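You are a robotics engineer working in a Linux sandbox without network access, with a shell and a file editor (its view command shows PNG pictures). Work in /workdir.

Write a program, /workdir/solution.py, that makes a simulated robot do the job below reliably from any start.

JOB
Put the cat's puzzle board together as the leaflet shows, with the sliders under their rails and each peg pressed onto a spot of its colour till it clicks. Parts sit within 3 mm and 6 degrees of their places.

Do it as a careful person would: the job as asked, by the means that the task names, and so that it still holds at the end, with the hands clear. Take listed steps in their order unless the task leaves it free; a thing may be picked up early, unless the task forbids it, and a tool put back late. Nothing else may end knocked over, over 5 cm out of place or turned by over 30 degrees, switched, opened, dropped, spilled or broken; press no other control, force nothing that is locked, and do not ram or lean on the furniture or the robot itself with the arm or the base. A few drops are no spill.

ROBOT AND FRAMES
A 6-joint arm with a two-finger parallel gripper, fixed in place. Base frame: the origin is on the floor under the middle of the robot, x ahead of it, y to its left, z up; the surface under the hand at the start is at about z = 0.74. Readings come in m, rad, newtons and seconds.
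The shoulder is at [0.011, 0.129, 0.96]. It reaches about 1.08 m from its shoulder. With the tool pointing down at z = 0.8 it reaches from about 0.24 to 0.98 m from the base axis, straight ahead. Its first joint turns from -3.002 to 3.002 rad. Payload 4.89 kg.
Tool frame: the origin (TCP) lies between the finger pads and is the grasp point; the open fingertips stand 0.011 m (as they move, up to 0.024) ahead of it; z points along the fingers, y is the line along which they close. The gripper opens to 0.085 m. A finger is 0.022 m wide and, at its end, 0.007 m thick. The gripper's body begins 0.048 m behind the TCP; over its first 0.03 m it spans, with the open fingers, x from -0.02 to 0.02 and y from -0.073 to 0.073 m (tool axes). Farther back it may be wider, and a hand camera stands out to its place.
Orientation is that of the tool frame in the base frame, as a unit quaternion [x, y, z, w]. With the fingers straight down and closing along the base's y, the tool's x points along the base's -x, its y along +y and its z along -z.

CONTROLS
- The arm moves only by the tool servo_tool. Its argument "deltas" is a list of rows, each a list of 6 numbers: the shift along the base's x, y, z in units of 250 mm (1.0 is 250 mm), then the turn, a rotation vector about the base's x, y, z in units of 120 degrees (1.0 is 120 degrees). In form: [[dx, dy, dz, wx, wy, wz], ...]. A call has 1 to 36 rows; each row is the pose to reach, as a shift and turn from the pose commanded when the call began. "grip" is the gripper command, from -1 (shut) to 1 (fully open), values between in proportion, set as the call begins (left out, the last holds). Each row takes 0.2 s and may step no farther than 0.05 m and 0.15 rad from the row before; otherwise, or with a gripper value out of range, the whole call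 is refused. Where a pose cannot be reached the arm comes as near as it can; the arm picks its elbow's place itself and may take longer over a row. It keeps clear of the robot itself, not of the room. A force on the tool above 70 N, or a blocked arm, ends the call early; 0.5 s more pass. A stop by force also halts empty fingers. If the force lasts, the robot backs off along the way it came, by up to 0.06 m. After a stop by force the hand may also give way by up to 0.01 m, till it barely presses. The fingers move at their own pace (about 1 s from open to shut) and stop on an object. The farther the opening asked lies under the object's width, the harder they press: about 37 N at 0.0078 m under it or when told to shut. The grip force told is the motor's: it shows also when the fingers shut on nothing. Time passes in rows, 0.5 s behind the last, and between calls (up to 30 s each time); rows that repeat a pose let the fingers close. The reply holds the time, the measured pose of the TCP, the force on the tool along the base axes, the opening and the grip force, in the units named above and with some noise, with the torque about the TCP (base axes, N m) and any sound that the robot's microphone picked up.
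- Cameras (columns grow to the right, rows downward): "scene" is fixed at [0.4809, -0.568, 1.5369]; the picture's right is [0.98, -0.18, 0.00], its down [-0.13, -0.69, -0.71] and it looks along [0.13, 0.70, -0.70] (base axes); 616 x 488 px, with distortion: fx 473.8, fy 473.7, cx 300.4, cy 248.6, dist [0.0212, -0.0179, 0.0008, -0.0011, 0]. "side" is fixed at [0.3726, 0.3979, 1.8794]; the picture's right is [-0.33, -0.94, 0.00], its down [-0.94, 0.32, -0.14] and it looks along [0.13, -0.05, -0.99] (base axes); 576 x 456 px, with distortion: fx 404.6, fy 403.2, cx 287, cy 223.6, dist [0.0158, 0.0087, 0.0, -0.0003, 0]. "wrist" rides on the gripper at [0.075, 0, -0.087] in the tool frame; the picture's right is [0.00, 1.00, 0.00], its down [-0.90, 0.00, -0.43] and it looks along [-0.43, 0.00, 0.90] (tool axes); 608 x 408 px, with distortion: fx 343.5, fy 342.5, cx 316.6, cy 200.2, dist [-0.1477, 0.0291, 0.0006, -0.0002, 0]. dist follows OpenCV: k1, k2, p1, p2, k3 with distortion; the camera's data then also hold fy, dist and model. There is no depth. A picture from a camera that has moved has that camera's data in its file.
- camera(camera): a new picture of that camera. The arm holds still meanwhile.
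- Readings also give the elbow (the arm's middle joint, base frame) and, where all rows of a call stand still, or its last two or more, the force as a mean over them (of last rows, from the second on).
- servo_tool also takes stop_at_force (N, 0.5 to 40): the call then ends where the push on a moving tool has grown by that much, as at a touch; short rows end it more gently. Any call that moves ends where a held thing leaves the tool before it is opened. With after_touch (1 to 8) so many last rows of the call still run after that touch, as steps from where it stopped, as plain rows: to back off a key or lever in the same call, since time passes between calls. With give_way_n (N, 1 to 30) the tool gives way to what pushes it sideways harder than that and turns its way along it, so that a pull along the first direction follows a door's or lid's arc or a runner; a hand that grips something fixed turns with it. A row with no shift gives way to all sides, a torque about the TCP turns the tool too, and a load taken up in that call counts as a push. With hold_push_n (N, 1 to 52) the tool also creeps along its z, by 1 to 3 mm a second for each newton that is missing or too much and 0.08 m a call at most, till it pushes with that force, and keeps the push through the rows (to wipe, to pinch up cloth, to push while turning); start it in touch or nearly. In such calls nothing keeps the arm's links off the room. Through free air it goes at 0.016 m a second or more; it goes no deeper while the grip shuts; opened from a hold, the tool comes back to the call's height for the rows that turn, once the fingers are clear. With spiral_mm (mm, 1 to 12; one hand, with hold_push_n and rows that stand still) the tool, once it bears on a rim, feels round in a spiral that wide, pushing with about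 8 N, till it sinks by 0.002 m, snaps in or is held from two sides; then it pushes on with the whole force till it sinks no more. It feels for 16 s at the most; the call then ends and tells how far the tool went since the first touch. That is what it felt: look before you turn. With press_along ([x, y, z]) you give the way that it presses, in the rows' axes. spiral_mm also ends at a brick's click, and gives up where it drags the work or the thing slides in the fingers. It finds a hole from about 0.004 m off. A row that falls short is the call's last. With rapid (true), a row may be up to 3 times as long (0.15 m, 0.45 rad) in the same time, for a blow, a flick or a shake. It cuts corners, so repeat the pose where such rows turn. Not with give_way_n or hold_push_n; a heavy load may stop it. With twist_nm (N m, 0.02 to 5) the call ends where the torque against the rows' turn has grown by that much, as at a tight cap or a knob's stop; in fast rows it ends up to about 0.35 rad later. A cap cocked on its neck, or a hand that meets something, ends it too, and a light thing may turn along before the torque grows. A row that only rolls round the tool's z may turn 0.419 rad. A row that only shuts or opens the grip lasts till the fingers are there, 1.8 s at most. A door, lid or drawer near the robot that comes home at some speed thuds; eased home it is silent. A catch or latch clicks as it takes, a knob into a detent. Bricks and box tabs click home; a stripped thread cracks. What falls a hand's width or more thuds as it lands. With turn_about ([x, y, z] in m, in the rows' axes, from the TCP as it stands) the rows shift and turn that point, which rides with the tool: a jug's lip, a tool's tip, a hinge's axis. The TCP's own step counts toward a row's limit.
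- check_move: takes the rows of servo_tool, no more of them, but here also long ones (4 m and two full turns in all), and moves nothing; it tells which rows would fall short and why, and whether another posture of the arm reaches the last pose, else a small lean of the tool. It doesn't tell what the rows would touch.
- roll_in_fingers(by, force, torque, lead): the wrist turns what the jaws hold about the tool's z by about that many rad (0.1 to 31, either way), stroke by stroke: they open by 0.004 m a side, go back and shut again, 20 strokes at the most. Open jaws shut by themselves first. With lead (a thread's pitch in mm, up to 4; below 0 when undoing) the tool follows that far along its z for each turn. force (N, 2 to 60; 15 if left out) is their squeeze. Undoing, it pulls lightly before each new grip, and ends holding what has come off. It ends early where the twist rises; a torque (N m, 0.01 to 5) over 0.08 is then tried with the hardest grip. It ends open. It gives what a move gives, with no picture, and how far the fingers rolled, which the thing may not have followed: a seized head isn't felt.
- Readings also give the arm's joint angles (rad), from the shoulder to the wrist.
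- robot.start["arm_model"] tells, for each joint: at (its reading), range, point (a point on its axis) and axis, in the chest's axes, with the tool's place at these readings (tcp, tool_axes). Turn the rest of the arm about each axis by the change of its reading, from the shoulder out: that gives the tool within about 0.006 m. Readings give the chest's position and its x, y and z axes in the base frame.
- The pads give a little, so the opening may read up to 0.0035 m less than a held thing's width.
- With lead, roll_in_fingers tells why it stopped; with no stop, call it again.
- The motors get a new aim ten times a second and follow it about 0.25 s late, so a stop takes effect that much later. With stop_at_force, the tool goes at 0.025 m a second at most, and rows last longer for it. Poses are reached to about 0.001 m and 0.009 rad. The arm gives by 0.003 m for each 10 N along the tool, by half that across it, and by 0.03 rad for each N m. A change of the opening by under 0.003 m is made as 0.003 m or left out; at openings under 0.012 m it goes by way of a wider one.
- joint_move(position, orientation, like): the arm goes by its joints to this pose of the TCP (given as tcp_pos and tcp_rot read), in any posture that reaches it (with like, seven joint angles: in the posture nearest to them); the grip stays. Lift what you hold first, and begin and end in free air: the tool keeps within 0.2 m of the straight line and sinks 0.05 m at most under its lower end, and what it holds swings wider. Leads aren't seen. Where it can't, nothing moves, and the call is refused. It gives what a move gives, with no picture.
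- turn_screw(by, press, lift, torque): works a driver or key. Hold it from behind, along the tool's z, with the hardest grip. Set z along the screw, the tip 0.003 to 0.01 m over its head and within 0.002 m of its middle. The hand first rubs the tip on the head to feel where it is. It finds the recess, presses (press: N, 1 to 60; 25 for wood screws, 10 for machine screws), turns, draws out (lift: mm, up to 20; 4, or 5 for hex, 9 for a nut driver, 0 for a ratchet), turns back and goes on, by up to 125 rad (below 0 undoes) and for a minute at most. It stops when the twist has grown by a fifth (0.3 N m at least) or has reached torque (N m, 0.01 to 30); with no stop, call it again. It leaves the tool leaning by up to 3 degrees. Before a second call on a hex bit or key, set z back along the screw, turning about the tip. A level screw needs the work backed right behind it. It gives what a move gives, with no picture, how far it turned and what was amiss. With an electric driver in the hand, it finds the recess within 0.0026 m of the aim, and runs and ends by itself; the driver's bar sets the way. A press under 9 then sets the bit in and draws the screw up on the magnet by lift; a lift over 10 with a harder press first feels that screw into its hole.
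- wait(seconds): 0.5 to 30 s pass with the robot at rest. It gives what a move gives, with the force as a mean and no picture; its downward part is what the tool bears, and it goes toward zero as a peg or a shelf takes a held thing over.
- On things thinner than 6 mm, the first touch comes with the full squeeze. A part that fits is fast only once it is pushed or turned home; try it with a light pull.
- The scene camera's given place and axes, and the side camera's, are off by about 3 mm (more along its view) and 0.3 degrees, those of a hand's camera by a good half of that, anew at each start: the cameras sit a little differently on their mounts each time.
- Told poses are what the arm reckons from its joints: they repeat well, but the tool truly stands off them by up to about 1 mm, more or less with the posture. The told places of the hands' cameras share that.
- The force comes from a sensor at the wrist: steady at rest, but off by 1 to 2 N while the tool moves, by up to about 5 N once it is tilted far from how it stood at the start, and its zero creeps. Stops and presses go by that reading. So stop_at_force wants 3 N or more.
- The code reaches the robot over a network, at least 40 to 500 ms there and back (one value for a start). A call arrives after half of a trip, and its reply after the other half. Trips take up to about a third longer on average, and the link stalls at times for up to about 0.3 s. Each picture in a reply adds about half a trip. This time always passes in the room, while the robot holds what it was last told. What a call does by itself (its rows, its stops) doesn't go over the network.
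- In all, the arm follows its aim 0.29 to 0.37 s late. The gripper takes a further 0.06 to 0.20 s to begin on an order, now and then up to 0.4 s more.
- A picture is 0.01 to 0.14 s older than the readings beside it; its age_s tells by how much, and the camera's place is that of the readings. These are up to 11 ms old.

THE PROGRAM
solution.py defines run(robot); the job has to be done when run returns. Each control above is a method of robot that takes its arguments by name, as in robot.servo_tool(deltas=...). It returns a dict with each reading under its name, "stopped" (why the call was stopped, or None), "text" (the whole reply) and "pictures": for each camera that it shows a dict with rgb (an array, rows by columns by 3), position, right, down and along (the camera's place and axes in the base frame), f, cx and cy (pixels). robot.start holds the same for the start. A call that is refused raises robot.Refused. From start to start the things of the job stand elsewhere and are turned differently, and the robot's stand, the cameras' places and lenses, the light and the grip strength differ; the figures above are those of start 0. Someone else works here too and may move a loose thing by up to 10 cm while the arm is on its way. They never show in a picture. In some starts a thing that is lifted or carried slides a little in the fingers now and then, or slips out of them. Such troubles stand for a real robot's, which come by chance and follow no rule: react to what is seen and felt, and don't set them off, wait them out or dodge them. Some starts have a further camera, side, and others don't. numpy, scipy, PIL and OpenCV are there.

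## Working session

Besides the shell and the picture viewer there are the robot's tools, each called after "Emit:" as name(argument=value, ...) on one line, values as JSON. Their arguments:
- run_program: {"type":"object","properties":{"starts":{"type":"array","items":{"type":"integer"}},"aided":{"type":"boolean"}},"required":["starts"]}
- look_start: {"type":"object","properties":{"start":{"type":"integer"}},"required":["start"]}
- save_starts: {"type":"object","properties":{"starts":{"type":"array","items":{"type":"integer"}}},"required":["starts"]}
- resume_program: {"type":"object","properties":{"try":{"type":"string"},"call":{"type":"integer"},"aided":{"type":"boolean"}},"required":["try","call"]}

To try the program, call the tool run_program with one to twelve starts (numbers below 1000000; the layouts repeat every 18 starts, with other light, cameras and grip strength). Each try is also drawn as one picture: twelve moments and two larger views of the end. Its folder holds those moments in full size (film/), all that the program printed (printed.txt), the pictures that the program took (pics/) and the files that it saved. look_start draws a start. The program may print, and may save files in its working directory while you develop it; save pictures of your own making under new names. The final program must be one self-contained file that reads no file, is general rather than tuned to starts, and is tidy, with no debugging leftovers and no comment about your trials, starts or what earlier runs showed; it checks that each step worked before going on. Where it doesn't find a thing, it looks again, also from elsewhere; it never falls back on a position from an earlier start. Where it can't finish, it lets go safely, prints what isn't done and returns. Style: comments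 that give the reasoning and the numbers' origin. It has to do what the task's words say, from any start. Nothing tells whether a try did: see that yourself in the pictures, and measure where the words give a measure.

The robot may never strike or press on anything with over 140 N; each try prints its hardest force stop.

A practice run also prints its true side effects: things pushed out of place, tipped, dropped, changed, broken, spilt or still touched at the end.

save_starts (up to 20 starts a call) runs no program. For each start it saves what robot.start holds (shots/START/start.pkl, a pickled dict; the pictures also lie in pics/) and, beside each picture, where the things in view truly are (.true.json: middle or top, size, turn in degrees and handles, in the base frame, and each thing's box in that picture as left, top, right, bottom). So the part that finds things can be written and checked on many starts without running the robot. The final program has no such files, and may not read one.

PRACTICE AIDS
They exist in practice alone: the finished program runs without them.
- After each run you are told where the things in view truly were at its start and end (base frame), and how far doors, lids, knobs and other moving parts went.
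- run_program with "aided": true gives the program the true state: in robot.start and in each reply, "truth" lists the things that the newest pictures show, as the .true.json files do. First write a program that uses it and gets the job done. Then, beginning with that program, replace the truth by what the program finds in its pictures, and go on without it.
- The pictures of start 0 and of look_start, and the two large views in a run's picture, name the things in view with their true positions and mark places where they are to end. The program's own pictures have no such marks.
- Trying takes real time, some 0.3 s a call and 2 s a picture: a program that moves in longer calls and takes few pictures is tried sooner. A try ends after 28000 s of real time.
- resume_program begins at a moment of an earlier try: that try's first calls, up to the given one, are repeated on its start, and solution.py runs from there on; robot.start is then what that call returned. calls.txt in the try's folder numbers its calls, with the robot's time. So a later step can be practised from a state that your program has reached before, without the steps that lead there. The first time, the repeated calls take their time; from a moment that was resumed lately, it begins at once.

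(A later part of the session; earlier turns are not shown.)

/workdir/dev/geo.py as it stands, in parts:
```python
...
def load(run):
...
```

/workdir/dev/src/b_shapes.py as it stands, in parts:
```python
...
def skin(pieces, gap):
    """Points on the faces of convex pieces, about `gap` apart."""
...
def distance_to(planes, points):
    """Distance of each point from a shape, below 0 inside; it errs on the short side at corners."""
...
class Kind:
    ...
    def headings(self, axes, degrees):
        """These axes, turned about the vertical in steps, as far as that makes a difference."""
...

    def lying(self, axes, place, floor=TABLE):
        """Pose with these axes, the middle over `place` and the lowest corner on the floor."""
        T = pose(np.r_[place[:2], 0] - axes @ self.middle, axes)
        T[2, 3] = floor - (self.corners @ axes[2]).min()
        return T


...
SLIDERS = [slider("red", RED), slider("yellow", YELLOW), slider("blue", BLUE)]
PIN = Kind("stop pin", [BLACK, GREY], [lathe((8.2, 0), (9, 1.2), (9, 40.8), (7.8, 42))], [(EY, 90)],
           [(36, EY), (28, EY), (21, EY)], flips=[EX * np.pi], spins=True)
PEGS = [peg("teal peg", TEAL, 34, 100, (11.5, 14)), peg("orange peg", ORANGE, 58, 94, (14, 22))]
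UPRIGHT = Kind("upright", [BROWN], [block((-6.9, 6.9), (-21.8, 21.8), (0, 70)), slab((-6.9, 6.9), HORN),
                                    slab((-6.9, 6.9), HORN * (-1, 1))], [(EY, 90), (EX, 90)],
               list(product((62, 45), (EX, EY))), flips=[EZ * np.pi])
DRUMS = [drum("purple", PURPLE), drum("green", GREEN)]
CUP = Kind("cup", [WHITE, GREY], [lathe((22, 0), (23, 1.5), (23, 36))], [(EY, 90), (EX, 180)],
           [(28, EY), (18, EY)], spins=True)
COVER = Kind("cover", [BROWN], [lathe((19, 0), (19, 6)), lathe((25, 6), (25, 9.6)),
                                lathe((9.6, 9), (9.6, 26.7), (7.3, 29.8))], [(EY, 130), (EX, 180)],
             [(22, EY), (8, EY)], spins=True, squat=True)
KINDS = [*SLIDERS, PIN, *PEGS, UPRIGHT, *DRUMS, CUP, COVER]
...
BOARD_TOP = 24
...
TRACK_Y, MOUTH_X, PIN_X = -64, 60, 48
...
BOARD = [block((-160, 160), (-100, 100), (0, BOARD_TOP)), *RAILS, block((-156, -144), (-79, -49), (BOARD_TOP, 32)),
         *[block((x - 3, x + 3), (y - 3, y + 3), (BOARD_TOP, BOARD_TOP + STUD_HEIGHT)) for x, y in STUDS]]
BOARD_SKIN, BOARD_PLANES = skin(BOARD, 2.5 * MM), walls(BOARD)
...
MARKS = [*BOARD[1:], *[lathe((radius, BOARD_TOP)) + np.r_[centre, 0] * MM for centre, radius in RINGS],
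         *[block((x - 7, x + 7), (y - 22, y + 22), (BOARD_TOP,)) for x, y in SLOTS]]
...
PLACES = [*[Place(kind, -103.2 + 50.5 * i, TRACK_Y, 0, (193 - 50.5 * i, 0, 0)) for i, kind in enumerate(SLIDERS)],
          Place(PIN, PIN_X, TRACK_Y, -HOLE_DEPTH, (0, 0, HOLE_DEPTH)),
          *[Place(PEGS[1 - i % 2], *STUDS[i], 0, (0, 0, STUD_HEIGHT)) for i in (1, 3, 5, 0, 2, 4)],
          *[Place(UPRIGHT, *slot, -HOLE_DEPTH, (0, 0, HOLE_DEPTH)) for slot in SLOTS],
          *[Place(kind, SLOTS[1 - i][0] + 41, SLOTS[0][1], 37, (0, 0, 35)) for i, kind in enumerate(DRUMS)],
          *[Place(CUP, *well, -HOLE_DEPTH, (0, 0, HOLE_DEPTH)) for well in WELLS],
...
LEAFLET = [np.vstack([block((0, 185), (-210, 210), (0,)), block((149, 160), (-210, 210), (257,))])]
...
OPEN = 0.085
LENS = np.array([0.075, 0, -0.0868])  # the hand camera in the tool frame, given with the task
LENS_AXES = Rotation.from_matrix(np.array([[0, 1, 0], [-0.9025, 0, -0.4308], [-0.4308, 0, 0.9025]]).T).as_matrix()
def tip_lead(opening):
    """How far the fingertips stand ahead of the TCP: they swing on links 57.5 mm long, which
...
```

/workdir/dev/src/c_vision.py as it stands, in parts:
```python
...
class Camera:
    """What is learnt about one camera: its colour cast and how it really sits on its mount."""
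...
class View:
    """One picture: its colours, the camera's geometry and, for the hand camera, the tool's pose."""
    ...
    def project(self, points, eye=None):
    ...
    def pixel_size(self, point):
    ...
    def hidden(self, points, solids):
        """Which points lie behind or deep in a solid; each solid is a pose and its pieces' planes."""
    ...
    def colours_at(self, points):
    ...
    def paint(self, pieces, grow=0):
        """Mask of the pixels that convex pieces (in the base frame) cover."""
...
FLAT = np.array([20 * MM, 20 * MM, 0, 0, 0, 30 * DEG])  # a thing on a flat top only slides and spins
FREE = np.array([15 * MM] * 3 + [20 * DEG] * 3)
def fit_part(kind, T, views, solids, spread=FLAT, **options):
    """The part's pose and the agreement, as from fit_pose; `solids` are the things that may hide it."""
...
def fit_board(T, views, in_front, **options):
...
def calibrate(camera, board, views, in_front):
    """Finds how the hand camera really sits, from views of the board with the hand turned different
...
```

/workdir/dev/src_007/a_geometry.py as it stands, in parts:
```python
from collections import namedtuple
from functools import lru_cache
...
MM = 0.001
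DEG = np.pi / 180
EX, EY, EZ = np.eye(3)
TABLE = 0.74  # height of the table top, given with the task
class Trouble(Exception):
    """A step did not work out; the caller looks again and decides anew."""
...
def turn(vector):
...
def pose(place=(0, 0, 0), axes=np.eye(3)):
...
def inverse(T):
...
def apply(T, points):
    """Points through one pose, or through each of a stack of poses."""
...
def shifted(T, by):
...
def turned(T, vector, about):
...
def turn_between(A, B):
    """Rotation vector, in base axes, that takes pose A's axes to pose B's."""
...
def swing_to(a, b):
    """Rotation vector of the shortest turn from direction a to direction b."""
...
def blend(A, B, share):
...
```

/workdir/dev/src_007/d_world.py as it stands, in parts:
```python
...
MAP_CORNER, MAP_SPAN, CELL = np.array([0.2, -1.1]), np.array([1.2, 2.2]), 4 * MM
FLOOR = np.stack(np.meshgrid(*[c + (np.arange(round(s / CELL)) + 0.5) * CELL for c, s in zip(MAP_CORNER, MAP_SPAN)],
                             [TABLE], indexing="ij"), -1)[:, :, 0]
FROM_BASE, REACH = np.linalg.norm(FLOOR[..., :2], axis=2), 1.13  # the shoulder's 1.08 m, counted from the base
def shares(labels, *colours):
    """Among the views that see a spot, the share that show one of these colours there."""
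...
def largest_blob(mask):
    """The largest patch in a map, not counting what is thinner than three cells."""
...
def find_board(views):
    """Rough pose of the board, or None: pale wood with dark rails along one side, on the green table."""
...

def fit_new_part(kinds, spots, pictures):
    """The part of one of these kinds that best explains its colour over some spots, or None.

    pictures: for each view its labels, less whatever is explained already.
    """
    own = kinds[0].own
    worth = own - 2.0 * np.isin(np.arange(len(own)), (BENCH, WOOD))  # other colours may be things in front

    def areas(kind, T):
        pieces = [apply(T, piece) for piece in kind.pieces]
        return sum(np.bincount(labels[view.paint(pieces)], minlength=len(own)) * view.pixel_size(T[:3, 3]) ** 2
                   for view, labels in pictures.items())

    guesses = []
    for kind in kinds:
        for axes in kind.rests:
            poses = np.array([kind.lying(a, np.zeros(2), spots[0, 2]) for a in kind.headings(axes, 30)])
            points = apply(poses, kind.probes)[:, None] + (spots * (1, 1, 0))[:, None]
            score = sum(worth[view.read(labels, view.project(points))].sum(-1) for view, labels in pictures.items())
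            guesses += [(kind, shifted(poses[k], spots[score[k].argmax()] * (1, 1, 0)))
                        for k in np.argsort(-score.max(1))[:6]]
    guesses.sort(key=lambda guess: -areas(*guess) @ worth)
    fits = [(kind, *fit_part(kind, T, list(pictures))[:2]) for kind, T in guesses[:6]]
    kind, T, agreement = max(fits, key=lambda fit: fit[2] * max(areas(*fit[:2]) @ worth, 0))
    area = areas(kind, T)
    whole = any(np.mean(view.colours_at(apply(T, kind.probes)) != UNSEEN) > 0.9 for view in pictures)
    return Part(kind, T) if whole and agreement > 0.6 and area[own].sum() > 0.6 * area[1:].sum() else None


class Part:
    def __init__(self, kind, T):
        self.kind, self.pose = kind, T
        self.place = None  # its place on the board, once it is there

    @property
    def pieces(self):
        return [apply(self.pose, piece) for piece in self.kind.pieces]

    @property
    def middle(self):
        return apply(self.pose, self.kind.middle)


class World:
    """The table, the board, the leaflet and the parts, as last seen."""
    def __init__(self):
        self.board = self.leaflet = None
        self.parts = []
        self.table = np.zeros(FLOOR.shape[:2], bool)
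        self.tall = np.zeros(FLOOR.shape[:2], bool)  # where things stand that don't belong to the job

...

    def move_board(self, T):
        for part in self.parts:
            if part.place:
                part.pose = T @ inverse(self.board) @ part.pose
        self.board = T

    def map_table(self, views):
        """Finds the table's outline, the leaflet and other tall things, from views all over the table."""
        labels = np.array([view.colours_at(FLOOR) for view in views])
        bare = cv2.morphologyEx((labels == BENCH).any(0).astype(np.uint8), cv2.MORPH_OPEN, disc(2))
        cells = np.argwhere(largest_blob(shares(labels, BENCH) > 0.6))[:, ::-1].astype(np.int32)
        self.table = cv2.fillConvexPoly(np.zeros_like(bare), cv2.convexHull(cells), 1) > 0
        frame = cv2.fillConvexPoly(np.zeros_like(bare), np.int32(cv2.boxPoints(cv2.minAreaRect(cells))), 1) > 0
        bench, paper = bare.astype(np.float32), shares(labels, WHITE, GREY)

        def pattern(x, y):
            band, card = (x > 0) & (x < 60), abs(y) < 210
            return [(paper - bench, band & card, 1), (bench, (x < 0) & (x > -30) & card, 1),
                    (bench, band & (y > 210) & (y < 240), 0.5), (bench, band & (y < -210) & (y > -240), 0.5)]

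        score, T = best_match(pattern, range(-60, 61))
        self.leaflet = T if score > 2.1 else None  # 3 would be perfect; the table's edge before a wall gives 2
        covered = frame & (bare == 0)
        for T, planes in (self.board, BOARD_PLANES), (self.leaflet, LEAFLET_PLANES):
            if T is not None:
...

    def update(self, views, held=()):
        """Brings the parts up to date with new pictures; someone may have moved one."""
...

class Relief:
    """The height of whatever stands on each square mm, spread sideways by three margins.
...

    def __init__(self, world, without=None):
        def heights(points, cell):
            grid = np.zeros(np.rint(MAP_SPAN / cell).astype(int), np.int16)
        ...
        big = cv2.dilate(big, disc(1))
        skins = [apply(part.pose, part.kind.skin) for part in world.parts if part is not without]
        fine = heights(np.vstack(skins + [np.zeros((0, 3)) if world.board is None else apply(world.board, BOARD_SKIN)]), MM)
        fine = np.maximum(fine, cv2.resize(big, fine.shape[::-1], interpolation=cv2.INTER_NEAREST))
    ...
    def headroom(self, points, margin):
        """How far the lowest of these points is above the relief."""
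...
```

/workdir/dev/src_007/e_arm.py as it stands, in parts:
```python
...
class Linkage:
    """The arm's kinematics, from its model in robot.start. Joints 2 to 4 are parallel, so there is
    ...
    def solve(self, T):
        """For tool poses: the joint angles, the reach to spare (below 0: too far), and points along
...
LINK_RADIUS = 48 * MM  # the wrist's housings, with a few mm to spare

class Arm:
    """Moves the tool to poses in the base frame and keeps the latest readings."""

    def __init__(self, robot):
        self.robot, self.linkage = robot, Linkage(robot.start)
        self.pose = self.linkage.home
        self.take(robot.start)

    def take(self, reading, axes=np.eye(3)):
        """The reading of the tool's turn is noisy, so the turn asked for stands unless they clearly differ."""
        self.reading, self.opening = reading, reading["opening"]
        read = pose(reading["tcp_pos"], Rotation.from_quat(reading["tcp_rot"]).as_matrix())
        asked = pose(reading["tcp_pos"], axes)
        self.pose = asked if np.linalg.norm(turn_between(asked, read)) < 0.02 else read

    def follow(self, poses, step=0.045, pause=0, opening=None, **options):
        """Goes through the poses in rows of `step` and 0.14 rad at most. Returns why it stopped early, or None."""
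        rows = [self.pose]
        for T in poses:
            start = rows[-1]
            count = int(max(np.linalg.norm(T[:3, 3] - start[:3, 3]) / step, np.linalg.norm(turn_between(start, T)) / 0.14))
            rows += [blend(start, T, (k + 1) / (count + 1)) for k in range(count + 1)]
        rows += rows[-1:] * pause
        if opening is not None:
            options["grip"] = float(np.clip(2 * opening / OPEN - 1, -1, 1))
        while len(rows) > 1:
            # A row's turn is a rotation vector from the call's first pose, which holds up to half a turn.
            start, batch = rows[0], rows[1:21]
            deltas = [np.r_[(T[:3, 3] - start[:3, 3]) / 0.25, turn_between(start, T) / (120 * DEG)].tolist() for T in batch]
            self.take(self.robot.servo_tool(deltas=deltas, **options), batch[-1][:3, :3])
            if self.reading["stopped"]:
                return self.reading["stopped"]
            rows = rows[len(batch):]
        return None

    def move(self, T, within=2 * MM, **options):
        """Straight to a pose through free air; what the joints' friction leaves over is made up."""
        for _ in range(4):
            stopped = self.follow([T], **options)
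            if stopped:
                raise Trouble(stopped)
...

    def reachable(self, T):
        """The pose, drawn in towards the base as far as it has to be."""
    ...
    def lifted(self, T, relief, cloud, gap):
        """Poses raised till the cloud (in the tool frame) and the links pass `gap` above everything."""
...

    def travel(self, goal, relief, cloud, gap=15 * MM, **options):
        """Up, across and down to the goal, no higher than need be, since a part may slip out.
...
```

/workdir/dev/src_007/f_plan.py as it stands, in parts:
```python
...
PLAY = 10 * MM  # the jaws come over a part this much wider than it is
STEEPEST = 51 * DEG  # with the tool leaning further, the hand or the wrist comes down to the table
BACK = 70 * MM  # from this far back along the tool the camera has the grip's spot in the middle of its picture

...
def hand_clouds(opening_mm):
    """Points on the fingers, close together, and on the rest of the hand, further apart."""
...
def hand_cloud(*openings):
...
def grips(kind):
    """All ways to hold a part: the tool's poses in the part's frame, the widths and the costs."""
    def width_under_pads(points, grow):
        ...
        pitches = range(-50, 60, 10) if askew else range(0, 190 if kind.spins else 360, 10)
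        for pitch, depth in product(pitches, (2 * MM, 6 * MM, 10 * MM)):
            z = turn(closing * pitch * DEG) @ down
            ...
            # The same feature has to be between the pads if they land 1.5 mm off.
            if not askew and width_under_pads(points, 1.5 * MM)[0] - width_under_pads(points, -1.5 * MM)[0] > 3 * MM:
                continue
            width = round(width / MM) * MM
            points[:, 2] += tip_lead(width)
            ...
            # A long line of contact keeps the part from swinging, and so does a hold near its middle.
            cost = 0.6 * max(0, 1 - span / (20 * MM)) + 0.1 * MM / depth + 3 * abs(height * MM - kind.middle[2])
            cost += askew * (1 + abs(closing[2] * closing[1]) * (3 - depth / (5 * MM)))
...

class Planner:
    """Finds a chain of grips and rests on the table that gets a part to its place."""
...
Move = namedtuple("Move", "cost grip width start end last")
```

```bash
cd /workdir/dev; python - <<'E'
f='src/d_world.py';s=open(f).read()
a=s.index('def fit_new_part');b=s.index('class Part:')
s=s[:a]+'''def fit_new_part(kinds, spots, pictures, solids):
    """The part of one of these kinds that best explains its colour over some spots, or None.

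    pictures: for each view its labels, less whatever is explained already.
    """
    own, views = kinds[0].own, list(pictures)
    worth = own - 2.0 * np.isin(np.arange(len(own)), (BENCH, WOOD))  # other colours may be things in front

    def areas(kind, T):
        pieces = [apply(T, piece) for piece in kind.pieces]
        return sum(np.bincount(labels[view.paint(pieces)], minlength=len(own)) * view.pixel_size(T[:3, 3]) ** 2
                   for view, labels in pictures.items())

    def best_fit(guesses, spread):
        fits = [(kind, *fit_part(kind, T, views, solids, spread)) for kind, T in guesses]
        return max(fits, key=lambda fit: fit[2] * max(areas(*fit[:2]) @ worth, 0))

    guesses = []
    for kind in kinds:
        for axes in kind.rests:
            poses = np.array([kind.lying(a, np.zeros(3)) for a in kind.headings(axes, 30)])
            points = apply(poses, kind.probes)[:, None] + spots[:, None]
            score = sum(worth[view.read(labels, view.project(points))].sum(-1) for view, labels in pictures.items())
            guesses += [(kind, shifted(poses[k], spots[score[k].argmax()])) for k in np.argsort(-score.max(1))[:6]]
    guesses = sorted(guesses, key=lambda guess: -areas(*guess) @ worth)[:6]
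    fit = best_fit(guesses, FLAT)
    if len(views) > 1 and fit[2] < 0.75:
        # It may lean on something; views from several sides tell.
        leaning = best_fit([best_fit(guesses, FREE)[:2]], FREE)
        fit = leaning if leaning[2] > fit[2] + 0.12 else fit
    kind, T, agreement = fit
    area = areas(kind, T)
    whole = any(np.mean(view.colours_at(apply(T, kind.probes)) != UNSEEN) > 0.9 for view in views)
    note("new", kind.name, T, agreement, area[own].sum() / max(area[1:].sum(), 1e-9), whole)
    return Part(kind, T) if whole and agreement > 0.6 and area[own].sum() > 0.6 * area[1:].sum() else None


'''+s[b:]
s=s.replace('''    def __init__(self, kind, T):
        self.kind, self.pose = kind, T
        self.place = None  # its place on the board, once it is there
''','''    def __init__(self, kind, T, place=None):
        self.kind, self.pose = kind, T
        self.place = place  # its place on the board, once it is there
''')
s=s.replace('''        self.board = self.leaflet = None
        self.parts = []
''','''        self.board = self.leaflet = None
        self.parts = []
        self.held = None  # the one of them that is in the jaws
''')
a=s.index('    def move_board');b=s.index('    def map_table')
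s=s[:a]+'''    def solids(self, without=None):
        return [(self.board, BOARD_PLANES)] + [(part.pose, part.kind.planes) for part in self.parts if part is not without]

    def missing(self):
        return [kind for kind in KINDS
                if sum(part.kind is kind for part in self.parts) < sum(place.kind is kind for place in PLACES)]

    def open_places(self):
        return [place for place in PLACES if not any(part.place is place for part in self.parts)]

    def on_board(self, points):
        return distance_to(BOARD_PLANES[:1], apply(inverse(self.board), points) * (1, 1, 0)) <= 0

    def in_track(self, part):
        """Whether this is a slider that has got under the rails, so that it must not be lifted."""
        x, y, z = apply(inverse(self.board), part.pose[:3, 3]) / MM
        return part.kind in SLIDERS and -160 < x < MOUTH_X + 26 and abs(y - TRACK_Y) < 6 and abs(z - BOARD_TOP) < 4

'''+s[b:]
a=s.index('    def update(self');b=s.index('class Relief')
s=s[:a]+'''    def track_board(self, views):
        """The board is loose: pushes shift it a little, and someone may move it further."""
        T, agreement, count = fit_board(self.board, views, self.pieces())
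        note("board", "", T, self.board, agreement, count)
        if count < 25:  # too little of it shows
            return
        if agreement < 0.4:
            rough = find_board(views) if len(views) > 1 else None
            if rough is not None:
                carried = [apply(rough @ inverse(self.board), piece) for part in self.parts if part.place for piece in part.pieces]
                T, agreement, _ = fit_board(rough, views, carried, reaches=(12, 8, 5, 3))
            if agreement < 0.6:
                raise Trouble("the board is no longer where it was")
        if agreement >= 0.6:
            for part in self.parts:
                if part.place:
                    part.pose = T @ inverse(self.board) @ part.pose
            self.board = T

    def update(self, views):
        """Brings the board and the loose parts up to date with new pictures; someone may have moved them."""
        self.track_board(views)
        for part in [part for part in self.parts if not part.place and part is not self.held]:
            probes, solids = apply(part.pose, part.kind.probes), self.solids(without=part)
            seeing = [view for view in views if np.mean(view.colours_at(probes) != UNSEEN) > 0.7]
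            near = [view for view in seeing if view.pixel_size(part.middle) < 0.9 * MM or len(seeing) > 1]
            if near:
                T, agreement = fit_part(part.kind, part.pose, near, solids)
                part.pose = T if agreement > 0.5 else part.pose
                probes = apply(part.pose, part.kind.probes)
            bare = [np.isin(view.colours_at(probes), (BENCH, WOOD)) & ~view.hidden(probes, solids) for view in seeing]
            if seeing and np.mean(bare) > 0.3:
                note("gone", part.kind.name, part.pose, np.mean(bare))
                self.parts.remove(part)
        self.search(views)

    def judge(self, part, views, tolerance):
        """Checks in views from several sides that a part sits in its place. If not, it counts as loose or lost."""
        seat = Part(part.kind, self.board @ part.place.pose)
        rolls = (0, 20, 40) if part.kind in DRUMS else (0,)  # a drum turns freely in its notches
        T, agreement = max((fit_part(part.kind, turned(seat.pose, seat.pose[:3, 0] * roll * DEG, seat.middle), views,
                                     self.solids(without=part), FREE / 4) for roll in rolls), key=lambda fit: fit[1])
        off = np.linalg.norm(apply(T, part.kind.middle) - seat.middle)
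        note("judge", part.kind.name, inverse(self.board) @ T, inverse(self.board) @ seat.pose, agreement, off / MM)
        if agreement > 0.35 and off < tolerance:
            part.pose = T if part.kind in SLIDERS else seat.pose
            return
        part.place, part.pose = None, T
        if agreement < 0.6:
            self.parts.remove(part)

    def search(self, views):
        """Adds the parts that the pictures show and that aren't known yet."""
        leaflet = [] if self.leaflet is None else [apply(self.leaflet, LEAFLET[0])]
        table = self.table & ~self.tall & (FROM_BASE < REACH + 0.05)
        self.search_over(FLOOR, table, KINDS, views, leaflet + [apply(self.board, piece) for piece in BOARD[:4]])
        if len(views) > 1:
            self.search_over(FLOOR + EZ * BOARD_TOP * MM, self.on_board(FLOOR), self.missing(), views,
                             [apply(self.board, piece) for piece in MARKS])

    def search_over(self, floor, area, wanted, views, scenery):
        pictures = {view: np.where(view.paint(self.pieces() + scenery, grow=2) | view.fingers, UNSEEN, view.labels)
                    for view in views}
        pixels = {view: view.project(floor[area] + EZ * 5 * MM) for view in views}
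        for colours in dict.fromkeys(tuple(kind.colours) for kind in wanted[::-1]):  # a cup's grey inside is no pin
            kinds, untried = [kind for kind in wanted if tuple(kind.colours) == colours], area.astype(np.uint8)
            while True:
                labels = np.array([view.read(pictures[view], pixels[view]) for view in views])
                votes = untried.copy()
                votes[area] &= shares(labels, *colours) > 0.55
                blob = largest_blob(votes)
                if not blob.any():
                    break
                untried[blob] = 0
                seeing = {view: pictures[view] for view, row in zip(views, labels) if np.isin(row[blob[area]], colours).any()}
                part = fit_new_part(kinds, floor[blob][::1 + blob.sum() // 200], seeing, self.solids())
                if part:
                    self.parts.append(part)
                    untried[blob] = 1  # the rest of the patch may be a second part
                    for view in views:
                        pictures[view][view.paint(part.pieces, grow=2)] = UNSEEN


'''+s[b:]
s=s.replace('''    def __init__(self, world, without=None):
        def heights''','''    def __init__(self, world, without=None):
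        def heights''')
s=s.replace("for part in world.parts if part is not without]\n        fine","for part in world.parts if part not in (without, world.held)]\n        fine")
open(f,'w').write(s)

def sub(f,a,b,n=1):
    s=open(f).read(); assert s.count(a)>=1,(f,a); open(f,'w').write(s.replace(a,b,n))
f='src/b_shapes.py'
sub(f,'''    def lying(self, axes, place, floor=TABLE):
        """Pose with these axes, the middle over `place` and the lowest corner on the floor."""
        T = pose(np.r_[place[:2], 0] - axes @ self.middle, axes)
        T[2, 3] = floor - (self.corners @ axes[2]).min()
''','''    def lying(self, axes, spot):
        """Pose with these axes, the middle over the spot and the lowest corner level with it."""
        T = pose(spot - axes @ self.middle, axes)
        T[2, 3] = spot[2] - (self.corners @ axes[2]).min()
''')

f='src/e_arm.py';s=open(f).read()
a=s.index('class Arm:');b=s.index('    def reachable')
s=s[:a]+'''class Arm:
    """Moves the tool to poses in the base frame and keeps the latest readings.

    pose is where the tool is. aim is the pose that the robot was last told, from which rows count;
    friction in the joints leaves the two up to a millimetre apart.
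    """

    def __init__(self, robot):
        self.robot, self.linkage = robot, Linkage(robot.start)
        self.clicked = False
        self.take(robot.start, self.linkage.home, True)

    def take(self, reading, asked, stopped):
        self.opening = reading["opening"]
        self.clicked |= any(sound in str(reading.get("heard")) for sound in ("snap", "click"))
        read = pose(reading["tcp_pos"], Rotation.from_quat(reading["tcp_rot"]).as_matrix())
        # The reading of the tool's turn is noisy, so the turn asked for stands unless they clearly differ.
        self.pose = pose(read[:3, 3], asked[:3, :3]) if np.linalg.norm(turn_between(asked, read)) < 0.02 else read
        arrived = not stopped and np.linalg.norm(read[:3, 3] - asked[:3, 3]) < 2 * MM
        self.aim = blend(asked, self.pose, 0.3) if arrived else self.pose

    def follow(self, poses, step=0.045, pause=0, opening=None, **options):
        """Goes through the poses in rows of `step` and 0.14 rad at most. Returns why it stopped early, or None."""
        rows = [self.aim]
        for T in poses:
            start = rows[-1]
            count = int(max(np.linalg.norm(T[:3, 3] - start[:3, 3]) / step, np.linalg.norm(turn_between(start, T)) / 0.14))
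            rows += [blend(start, T, (k + 1) / (count + 1)) for k in range(count + 1)]
        rows += rows[-1:] * pause
        if opening is not None:
            options["grip"] = float(np.clip(2 * opening / OPEN - 1, -1, 1))
        while len(rows) > 1:
            # A row's turn is a rotation vector from the call's first pose, which holds up to half a turn.
            start, batch = rows[0], rows[1:23]
            deltas = [np.r_[(T[:3, 3] - start[:3, 3]) / 0.25, turn_between(start, T) / (120 * DEG)].tolist() for T in batch]
            try:
                reading = self.robot.servo_tool(deltas=deltas, **options)
            except self.robot.Refused as why:
                raise Trouble(why) from why
            self.take(reading, batch[-1], reading["stopped"])
            if reading["stopped"]:
                return reading["stopped"]
            rows = rows[len(batch):]
        return None

    def move(self, T, **options):
        """Straight to a pose through free air."""
        for _ in range(2):
            stopped = self.follow([T], **options)
            if stopped:
                raise Trouble(stopped)
            if np.linalg.norm(self.pose[:3, 3] - T[:3, 3]) < 3 * MM:
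                return
        raise Trouble("the arm doesn't get to its pose")

    def rise(self, height):
        self.move(self.reachable(shifted(self.aim, EZ * height)), step=0.02)

    def feel(self, *poses, force):
        """Slowly through the poses; tells whether something was touched on the way."""
        stopped = self.follow(poses, step=5 * MM, stop_at_force=force)
        if stopped and "force" not in stopped:
            raise Trouble(stopped)
        return bool(stopped)

    def push(self, force, **options):
        """Presses straight down for two seconds, or as long as the options take."""
        return self.follow([self.aim], pause=9, hold_push_n=force, press_along=[0, 0, -1], **options)

    def set_jaws(self, opening):
        self.follow([self.aim], opening=opening)

'''+s[b:]
a=s.index('    def travel')
s=s[:a]+'''    def travel(self, goal, relief, cloud, gap=18 * MM, floor=0, **options):
        """Up, across and down to the goal, with the cloud's lowest point at least `floor` over the table.

        The tool goes straight, which keeps it over the table, and turns as the joints would, which
        keeps them off their limits.
        """
        ends = self.linkage.solve(np.array([self.aim, goal]))[0]
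        count = int(max(np.linalg.norm(goal[:3, 3] - self.aim[:3, 3]) / 0.04, np.abs(ends[1] - ends[0]).max() / 0.13)) + 1
        way = np.array([self.linkage.tool(angles) for angles in np.linspace(*ends, 4 * count + 1)])
        way[:, :3, 3] = np.linspace(self.aim[:3, 3], goal[:3, 3], len(way))
        way[0], way[-1] = self.aim, goal
        way = self.reachable(way)
        lift = np.maximum(self.lifted(way, relief, cloud, gap)[:, 2, 3] - way[:, 2, 3],
                          TABLE + floor - apply(way, cloud)[..., 2].min(1))
        # The arm lags and cuts corners, so it rises a row early; and it doesn't dip between two obstacles.
        lift = maximum_filter1d(lift, 13)
        lift = np.minimum(np.maximum.accumulate(lift), np.maximum.accumulate(lift[::-1])[::-1])
        way = self.reachable(shifted(way, lift[:, None] * EZ))[::4]
        if lift[0] > 2 * MM:
            self.move(way[0], step=0.03)
        stopped = self.follow(way[1:], step=0.048, **options)
        if stopped:
            raise Trouble(stopped)
        if np.linalg.norm(self.pose[:3, 3] - goal[:3, 3]) > 2 * MM:
            self.move(goal, step=0.03, pause=options.get("pause", 0))
'''
open(f,'w').write(s)

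f='src/f_plan.py';s=open(f).read()
s=s.replace("for pitch, depth in product(pitches, (2 * MM, 6 * MM, 10 * MM)):","for pitch, depth in product(pitches, (-2 * MM, 2 * MM, 6 * MM, 10 * MM)):  # of the fingertips past the axis")
s=s.replace('''            if not askew and width_under_pads(points, 1.5 * MM)[0] - width_under_pads(points, -1.5 * MM)[0] > 3 * MM:
                continue
''','''            change = width_under_pads(points, 1.5 * MM)[0] - width_under_pads(points, -1.5 * MM)[0]
            if change > (0.5 * MM if depth < 0 else np.inf if askew else 3 * MM):
                continue
''')
s=s.replace("+ 0.1 * MM / depth + 3 *","+ (0.1 * MM / depth if depth > 0 else 0.6)\n            cost += 3 *")
a=s.index('class Planner')
s=s[:a]+'''Move = namedtuple("Move", "cost grip width start end last")  # start and end are the part's poses
REGRIP = 2.0  # the cost of setting a part down on the way, against that of an awkward grip


class Planner:
    """Finds a chain of grips and rests on the table that gets a part to its place."""

    def __init__(self, linkage, world, part, choice=None):
        self.linkage, self.world, self.kind, self.part = linkage, world, part.kind, part
        self.relief = Relief(world, without=part)
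        self.grips, self.widths, self.own_costs = choice or grips(part.kind)

    def tool_costs(self, tools, widths, slant):
        """How awkward each tool pose is, with the jaws round a thing that wide; infinite if it can't be done.
        `slant` is how far (rad) the line between the jaws may be from level."""
        costs = np.full(len(tools), np.inf)
        level = np.flatnonzero((-tools[:, 2, 2] > np.cos(STEEPEST)) & (abs(tools[:, 2, 1]) < slant))
        angles, spare, links = self.linkage.solve(tools[level])
        limits = self.linkage.limits
        fine = (spare > 3 * MM) & np.all((angles > limits[:, 0] + 0.12) & (angles < limits[:, 1] - 0.12), 1)
        fine &= self.relief.headroom(links, Relief.WIDE) > LINK_RADIUS
        costs[level[fine]] = (0.6 * np.arccos(np.minimum(-tools[level, 2, 2], 1)) ** 2 + 4 * abs(tools[level, 2, 1]) +
                              0.04 * abs(angles[:, 5]) + 0.5 * np.maximum(1 - spare / 0.03, 0) ** 2)[fine]
        for width in np.unique(widths):
            shut, wide = (hand_clouds(int(round(min(w, OPEN) / MM))) for w in (width, width + PLAY))
            fingers = np.vstack([shut[0], wide[0]])
            rows = np.flatnonzero(np.isfinite(costs) & (widths == width))
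            for cloud, margin, gap, penalty in ((fingers, Relief.TIGHT, 1.2 * MM, np.inf), (wide[1], Relief.ROOMY, 4 * MM, np.inf),
                                                (fingers, Relief.ROOMY, 1.2 * MM, 0.4)):
                costs[rows[self.relief.headroom(apply(tools[rows], cloud), margin) < gap]] += penalty
                rows = rows[np.isfinite(costs[rows])]
        return costs

    def options(self, T, usable=True, shifts=(np.zeros(3),), slant=0.06):
        """Per grip the least cost of holding the part at pose T, or at one that looks the same, and that pose.
        The cost is the worst over the shifts that the part goes through there."""
        alike = T @ self.kind.alike
        tools = (alike[:, None] @ self.grips)
        usable = np.broadcast_to(usable, tools.shape[:2])
        costs = np.full(usable.shape, np.inf)
        widths = np.broadcast_to(self.widths, usable.shape)[usable]
        costs[usable] = np.max([self.tool_costs(shifted(tools[usable], by), widths, slant) for by in shifts], 0)
        return costs.min(0), alike[costs.argmin(0)]

    def free_spots(self, towards):
        """Spots on the table with room all round, well within reach, best first."""
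        free = self.world.table & (self.relief.maps[Relief.TIGHT][2::4, 2::4] == 0)
        room = cv2.distanceTransform(free.astype(np.uint8), cv2.DIST_L2, 5) * CELL
        detour = sum(np.linalg.norm(FLOOR - point, axis=2) for point in (self.part.middle, towards))
        score = np.minimum(room, 0.09) - 0.05 * detour - 0.3 * np.maximum(FROM_BASE - 0.78, 0)
        score[(room < self.kind.radius + 15 * MM) | (FROM_BASE > 0.92)] = -np.inf
        for _ in range(4):
            if np.isfinite(score.max()):
                spot = FLOOR.reshape(-1, 3)[score.argmax()]
                yield spot
                score[np.linalg.norm(FLOOR - spot, axis=2) < 0.1] = -np.inf

    def move_to_table(self, here, froms, towards, there=None):
        """The best move to a free spot, or None. `here` and `there` are the grips' costs where the
        part is now and, if it is to go on, at its place."""
        kind = self.kind
        slanted = [turn(EY * 40 * DEG), turn(EX * 40 * DEG)][:kind.squat * (2 - kind.spins)]
        all_axes = [axes for rest in kind.rests for axes in kind.headings(rest, 45)]
        steady, upright = len(all_axes), len(kind.headings(kind.rests[0], 45))
        all_axes += [axes for rest in slanted for axes in kind.headings(rest, 45)]
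        for spot in self.free_spots(towards):
            costs, poses = (np.array(column) for column in zip(*[self.options(kind.lying(axes, spot)) for axes in all_axes]))
            onward = 0.3 * (np.arange(len(costs)) >= upright)  # the cost from each rest to the end
            if there is not None:
                holding = there
                for _ in range(4):
                    onward = REGRIP + (costs + self.own_costs + holding).min(1)
                    onward[steady:] = onward[:upright].min() + 1
                    holding = np.minimum(there, (costs + onward[:, None]).min(0))
            total = here + costs + onward[:, None]
            rest, k = np.unravel_index(total.argmin(), total.shape)
            if np.isfinite(total[rest, k]):
                return Move(total[rest, k], self.grips[k], self.widths[k], froms[k], poses[rest, k], False)
        return None

    def clearing_move(self):
        """A move that gets the part out of the way, or None."""
        here, froms = self.options(self.part.pose, slant=0.5)
        return self.move_to_table(here + self.own_costs, froms, self.part.middle) if np.isfinite(here).any() else None

    def first_move(self, place):
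        """The first move of the cheapest route to a place, or None."""
        goal, way = self.world.board @ place.pose, self.world.board[:3, :3] @ place.way
        shifts = (0 * way, way, way + EZ * HOVER)
        if self.world.in_track(self.part):
            shifts = (0 * way, self.part.pose[:3, 3] - goal[:3, 3])
        # Parts go in from straight above; the tool may lean a little to reach the far side.
        there, tos = self.options(goal, -self.grips[:, 2, 2] > np.cos(21 * DEG), shifts)
        there = there + 3 * (1 + self.grips[:, 2, 2]) ** 0.5
        if self.world.in_track(self.part):
            k = np.argmin(there + self.own_costs)
            start = min(self.part.pose @ self.kind.alike, key=lambda T: np.linalg.norm(turn_between(T, tos[k])))
            return Move(there[k], self.grips[k], self.widths[k], start, tos[k], True) if np.isfinite(there[k]) else None
        here, froms = self.options(self.part.pose, slant=0.5)
        here = here + self.own_costs
        k = np.argmin(here + there)
        moves = [Move(here[k] + there[k], self.grips[k], self.widths[k], froms[k], tos[k], True)]
        if moves[0].cost > REGRIP and np.isfinite(here).any():
            moves.append(self.move_to_table(here, froms, goal[:3, 3], there))
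        return min((move for move in moves if move and np.isfinite(move.cost)), key=lambda move: move.cost, default=None)
'''
s=s.replace("BACK = 70 * MM","HOVER = 30 * MM  # the last look before a part goes down is from this high\nBACK = 70 * MM")
open(f,'w').write(s)
E
cat > src/g_job.py <<'E'


# ---------------------------------------------------------------- the job

DOWN = np.diag([-1.0, 1, -1])  # fingers straight down, camera on the robot's side
OVERHEAD = TABLE + 0.34  # the tool's height for surveys: above the leaflet and anything else on a table
OVER_PARTS = 0.1  # the empty hand travels this high, so it clears even an upright that someone has moved
SETBACKS = 10  # allowed for each place before the job is given up
IN_HAND = np.array([1 * MM, 0.5 * MM, 4 * MM, 1 * DEG, 3 * DEG, 3 * DEG])


class Job:
    def __init__(self, robot):
        self.robot, self.arm, self.world, self.camera = robot, Arm(robot), World(), Camera()
        self.hold = None  # the held part's pose in the tool frame
        self.empty = 0  # at a smaller opening than this the jaws have lost it
        self.doubt = None  # where something has gone wrong and needs a second look

    # ------------------------------------------------------------ looking

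    def cloud(self):
        """Points on all that moves with the tool; empty jaws open fully on the way, to clear the camera's view."""
        held = self.world.held
        if held:
            return np.vstack([hand_cloud(self.arm.opening), apply(self.hold, held.kind.skin[::3])])
        return hand_cloud(self.arm.opening, OPEN)

    def picture_from(self, goal, relief):
        """Travels to a pose, or to as near above it as there is room for, and takes a picture."""
        arm, held, cloud = self.arm, self.world.held, self.cloud()
        # A part is carried low, since it may slip out.
        options = {} if held else {"opening": OPEN, "floor": OVER_PARTS}
        arm.travel(arm.lifted(arm.reachable(goal), relief, cloud, 15 * MM), relief, cloud, pause=1, **options)
        return self.picture()

    def picture(self):
        arm = self.arm
        view = View(self.robot.camera(camera="wrist")["pictures"]["wrist"], self.camera, arm.opening)
        arm.pose = pose(arm.pose[:3, 3], view.tool[:3, :3])
        arm.aim = turned(arm.aim, 0.3 * turn_between(arm.aim, arm.pose), arm.aim[:3, 3])
        if self.world.held:
            self.world.held.pose = view.tool @ self.hold
        return view

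    def overview(self, middle):
        """Six pictures from overhead that cover the table round a point."""
        self.arm.rise(max(OVERHEAD - self.arm.pose[2, 3], 0))
        side, nothing = np.sign(self.arm.pose[1, 3] - middle[1]) or 1, Relief(World())
        return [self.picture_from(pose((middle[0] + dx, middle[1] + side * dy, OVERHEAD), DOWN), nothing)
                for dx, dy in ((-0.17, 0.33), (-0.17, 0), (-0.17, -0.33), (0.03, -0.33), (0.03, 0), (0.03, 0.33))]

    def look_round(self, point, distance=0.32, rolls=(-85, 0, 85)):
        """Pictures of a point from several sides: the camera swings round as the tool rolls."""
        relief = Relief(self.world)
        goals = [pose(point - axes @ (LENS + distance * LENS_AXES[:, 2]), axes)
                 for axes in (turn(EZ * roll * DEG) @ DOWN for roll in rolls)]
        last_joint = self.arm.linkage.solve(np.array([self.arm.aim, goals[0], goals[-1]]))[0][:, 5]
        order = 1 if abs(last_joint[1] - last_joint[0]) < abs(last_joint[2] - last_joint[0]) else -1
        return [self.picture_from(goal, relief) for goal in goals[::order]]

    def survey(self):
        """Finds the board, the table and the parts, and calibrates the hand camera on the board."""
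        fixed = [View(picture, Camera()) for name, picture in self.robot.start["pictures"].items() if name != "wrist"]
        guess = find_board(fixed)
        middles = [np.array([0.75, y]) for y in (0, 0.4, -0.4)]  # three sweeps cover all that the arm reaches
        for middle in middles if guess is None else [guess[:3, 3]] + middles:
            world = self.world = World()
            views = self.overview(middle)
            world.board = find_board(views)
            if world.board is None:
                continue
            world.map_table(views)
            close = self.look_round(world.board[:3, 3])
            world.board, agreement, _ = fit_board(world.board, close, [], reaches=(12, 8, 5))
            note("survey", "", world.board, agreement)
            if agreement > 0.4:
                world.board = calibrate(self.camera, world.board, views + close, [])
                world.search(views + close)
                return
        raise Trouble("the board is nowhere to be seen")

    def look_again(self):
        """After a setback: looks round where it happened, and further afield for what is still missing."""
        arm, world = self.arm, self.world
        if world.held and arm.opening < self.empty:
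            world.parts.remove(world.held)
            world.held = None
        arm.rise(np.clip(TABLE + 0.2 - arm.pose[2, 3], 0, 0.1))
        for point in self.doubt, world.board[:3, 3], None:
            views = self.overview(world.board[:3, 3]) if point is None else self.look_round(np.r_[point[:2], TABLE])
            try:
                self.review(views)
            except Trouble:
                continue
            if not world.missing():
                break
        self.doubt = None

    def review(self, views):
        """Updates everything that the views show, the parts on the board too."""
        world = self.world
        world.track_board(views)
        # A part that fell at the last moment may have dropped into its place.
        for place in world.open_places()[:1]:
            if place.kind in world.missing():
                world.parts.append(Part(place.kind, world.board @ place.pose, place))
                world.judge(world.parts[-1], views, 3 * MM)
        for part in [part for part in world.parts if part.place]:
            if sum(view.colours_at(part.middle) != UNSEEN and view.pixel_size(part.middle) < 1.2 * MM for view in views) > 1:
                world.judge(part, views, 5 * MM)
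        world.update(views)

    # ------------------------------------------------------------ taking and setting down

    def pick(self, part, move):
        arm, world = self.arm, self.world
        part.pose = move.start
        tool = part.pose @ move.grip
        world.update([self.picture_from(shifted(tool, -BACK * tool[:3, 2]), Relief(world))])
        if part not in world.parts or np.linalg.norm(part.pose[:3, 3] - move.start[:3, 3]) > 8 * MM:
            raise Trouble(f"the {part.kind.name} is no longer where it was")
        note("pick", part.kind.name, part.pose @ move.grip, tool)
        tool, opening = part.pose @ move.grip, min(move.width + PLAY, OPEN)
        if Relief(world, without=part).headroom(apply(tool, hand_cloud(opening)), Relief.TIGHT) < -MM:
            raise Trouble(f"something is in the way of the {part.kind.name}")
        arm.set_jaws(opening)
        relief, cloud = Relief(world), hand_cloud(opening)
        arm.travel(arm.lifted(shifted(tool, EZ * 5 * MM), relief, cloud, 6 * MM), relief, cloud, gap=6 * MM)
        if arm.feel(tool, force=7) and arm.pose[2, 3] > tool[2, 3] + 2.5 * MM:
            raise Trouble(f"the fingers met something on the way to the {part.kind.name}")
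        # The cup's thin wall gets about half of the full squeeze.
        asked = move.width - 4 * MM if part.kind is CUP else 0
        self.empty = max(asked + MM, 0.6 * move.width - 3 * MM)
        arm.set_jaws(asked)
        if not self.empty < arm.opening < move.width + 3 * MM:
            arm.set_jaws(opening)
            raise Trouble(f"the jaws didn't get the {part.kind.name}")
        world.held, self.hold = part, inverse(arm.pose) @ part.pose
        self.hold[1, 3] = inverse(move.grip)[1, 3]  # the jaws draw the part into their middle

    def carry(self, T):
        """Brings the held part over pose T and looks at it and at what is below."""
        arm, world, part = self.arm, self.world, self.world.held
        view = self.picture_from(shifted(T @ inverse(self.hold), EZ * HOVER), Relief(world))
        if arm.opening < self.empty:
            raise Trouble(f"the {part.kind.name} has slipped out")
        seen, agreement = fit_part(part.kind, part.pose, [view], [], IN_HAND, axes=view.tool[:3, :3])
        note("in hand", part.kind.name, inverse(view.tool) @ seen, self.hold, agreement)
        world.update([view])

    def let_go(self):
        arm, world = self.arm, self.world
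        world.held.pose, world.held = arm.pose @ self.hold, None
        arm.set_jaws(min(arm.opening + PLAY + 2 * MM, OPEN))
        arm.rise(25 * MM)

    def set_down(self, T):
        arm, part = self.arm, self.world.held
        self.carry(T)
        if Relief(self.world).headroom(apply(T, part.kind.skin), Relief.TIGHT) < -2 * MM:
            raise Trouble("the free spot has been taken")
        touched = arm.feel(shifted(T @ inverse(self.hold), -EZ * 5 * MM), force=5)
        note("down", touched, arm.pose, T @ inverse(self.hold))
        self.let_go()
        part.pose = T
        if part.kind.squat and T[2, 2] > 0.7:
            part.pose = part.kind.lying(turn(swing_to(T[:3, 2], EZ)) @ T[:3, :3], np.r_[part.middle[:2], TABLE])

    def put_aside(self):
        """Sets the held part down, so that it can be looked at and taken afresh."""
        part = self.world.held
        planner = Planner(self.arm.linkage, self.world, part, (inverse(self.hold)[None], np.array([self.arm.opening]), 0))
        move = planner.move_to_table(0, [part.pose], part.middle)
        if move is None:
            raise Trouble(f"there is no room to set the {part.kind.name} down")
        self.set_down(move.end)

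    # ------------------------------------------------------------ putting in

    def tool_for(self, seat, offset):
        """The tool's pose that has the held part this far from its seat, both given in the board's frame."""
        return self.world.board @ shifted(seat, offset) @ inverse(self.hold)

    def slide_in(self, place, seat):
        arm, world, part = self.arm, self.world, self.world.held
        if not world.in_track(part):
            self.carry(world.board @ shifted(seat, place.way))
            if not arm.feel(self.tool_for(seat, place.way - EZ * 5 * MM), force=4):
                raise Trouble("the slider doesn't come down on the board")
        # It bears on the board now, which tells how it really sits in the jaws.
        offset = apply(inverse(world.board), (arm.pose @ self.hold)[:3, 3]) - seat[:3, 3]
        note("touch", offset / MM)
        self.hold = inverse(arm.pose) @ shifted(arm.pose @ self.hold, -EZ * offset[2])
        # It goes in half way up the 1.5 mm of play that it has under the rails.
        float_ = EZ * 0.7 * MM
        arm.follow([self.tool_for(seat, offset * EX + float_)])
        jammed = arm.feel(self.tool_for(seat, float_), force=6)
        note("slid", jammed, arm.pose, self.tool_for(seat, float_))
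        self.let_go()

    def sink_in(self, place, seat):
        arm, world, part = self.arm, self.world, self.world.held
        self.carry(world.board @ shifted(seat, place.way))
        home = self.tool_for(seat, 0 * EZ)
        arm.clicked = False
        arm.move(self.tool_for(seat, place.way + EZ * 14 * MM))
        if not arm.feel(shifted(home, -EZ * 10 * MM), force=6):
            raise Trouble(f"the {part.kind.name} meets nothing at its place")
        note("touch", "", arm.pose, home)
        first = arm.pose[2, 3]
        if part.kind in PEGS or first > home[2, 3] + 2.5 * MM:
            outcome = arm.push(15 if part.kind in PEGS else 10, spiral_mm=3) or ""
            note("pushed", "", arm.pose, home)
            if arm.opening < self.empty:
                raise Trouble(f"the {part.kind.name} has slipped out")
            if part.kind in PEGS:
                found = arm.clicked or "sank" in outcome
            else:
                found = arm.pose[2, 3] < max(home[2, 3] + place.way[2] - 2.5 * MM, first - 3 * MM) - (first > home[2, 3] + 0.1) 
            if not found:
                raise Trouble(f"the {part.kind.name} doesn't find its way in")
        if part.kind in PEGS and not arm.clicked:
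            arm.feel(shifted(arm.aim, EZ * (home[2, 3] - arm.aim[2, 3] - 12 * MM)), force=40)
            note("pressed", arm.clicked, arm.pose, home)
            arm.follow([shifted(arm.aim, EZ * 0.5 * MM)])
        self.let_go()
        if part.kind in PEGS and not arm.clicked:
            self.press(world.board @ seat, part.kind.height)

    def press(self, T, height):
        """Presses on a peg's head with the shut fingers, which can't slide down it as the open ones do."""
        arm = self.arm
        axes = arm.aim[:3, :3]
        tool = pose(apply(T, EZ * height) - axes[:, 2] * tip_lead(0), axes)
        arm.move(shifted(tool, EZ * 25 * MM))
        arm.set_jaws(0)
        arm.feel(shifted(tool, -EZ * 5 * MM), force=6)
        note("head", "", arm.pose, tool)
        arm.push(52)
        note("head pressed", arm.clicked, arm.pose, tool)
        arm.rise(25 * MM)

    # ------------------------------------------------------------ the steps in their order

    def choose(self, place):
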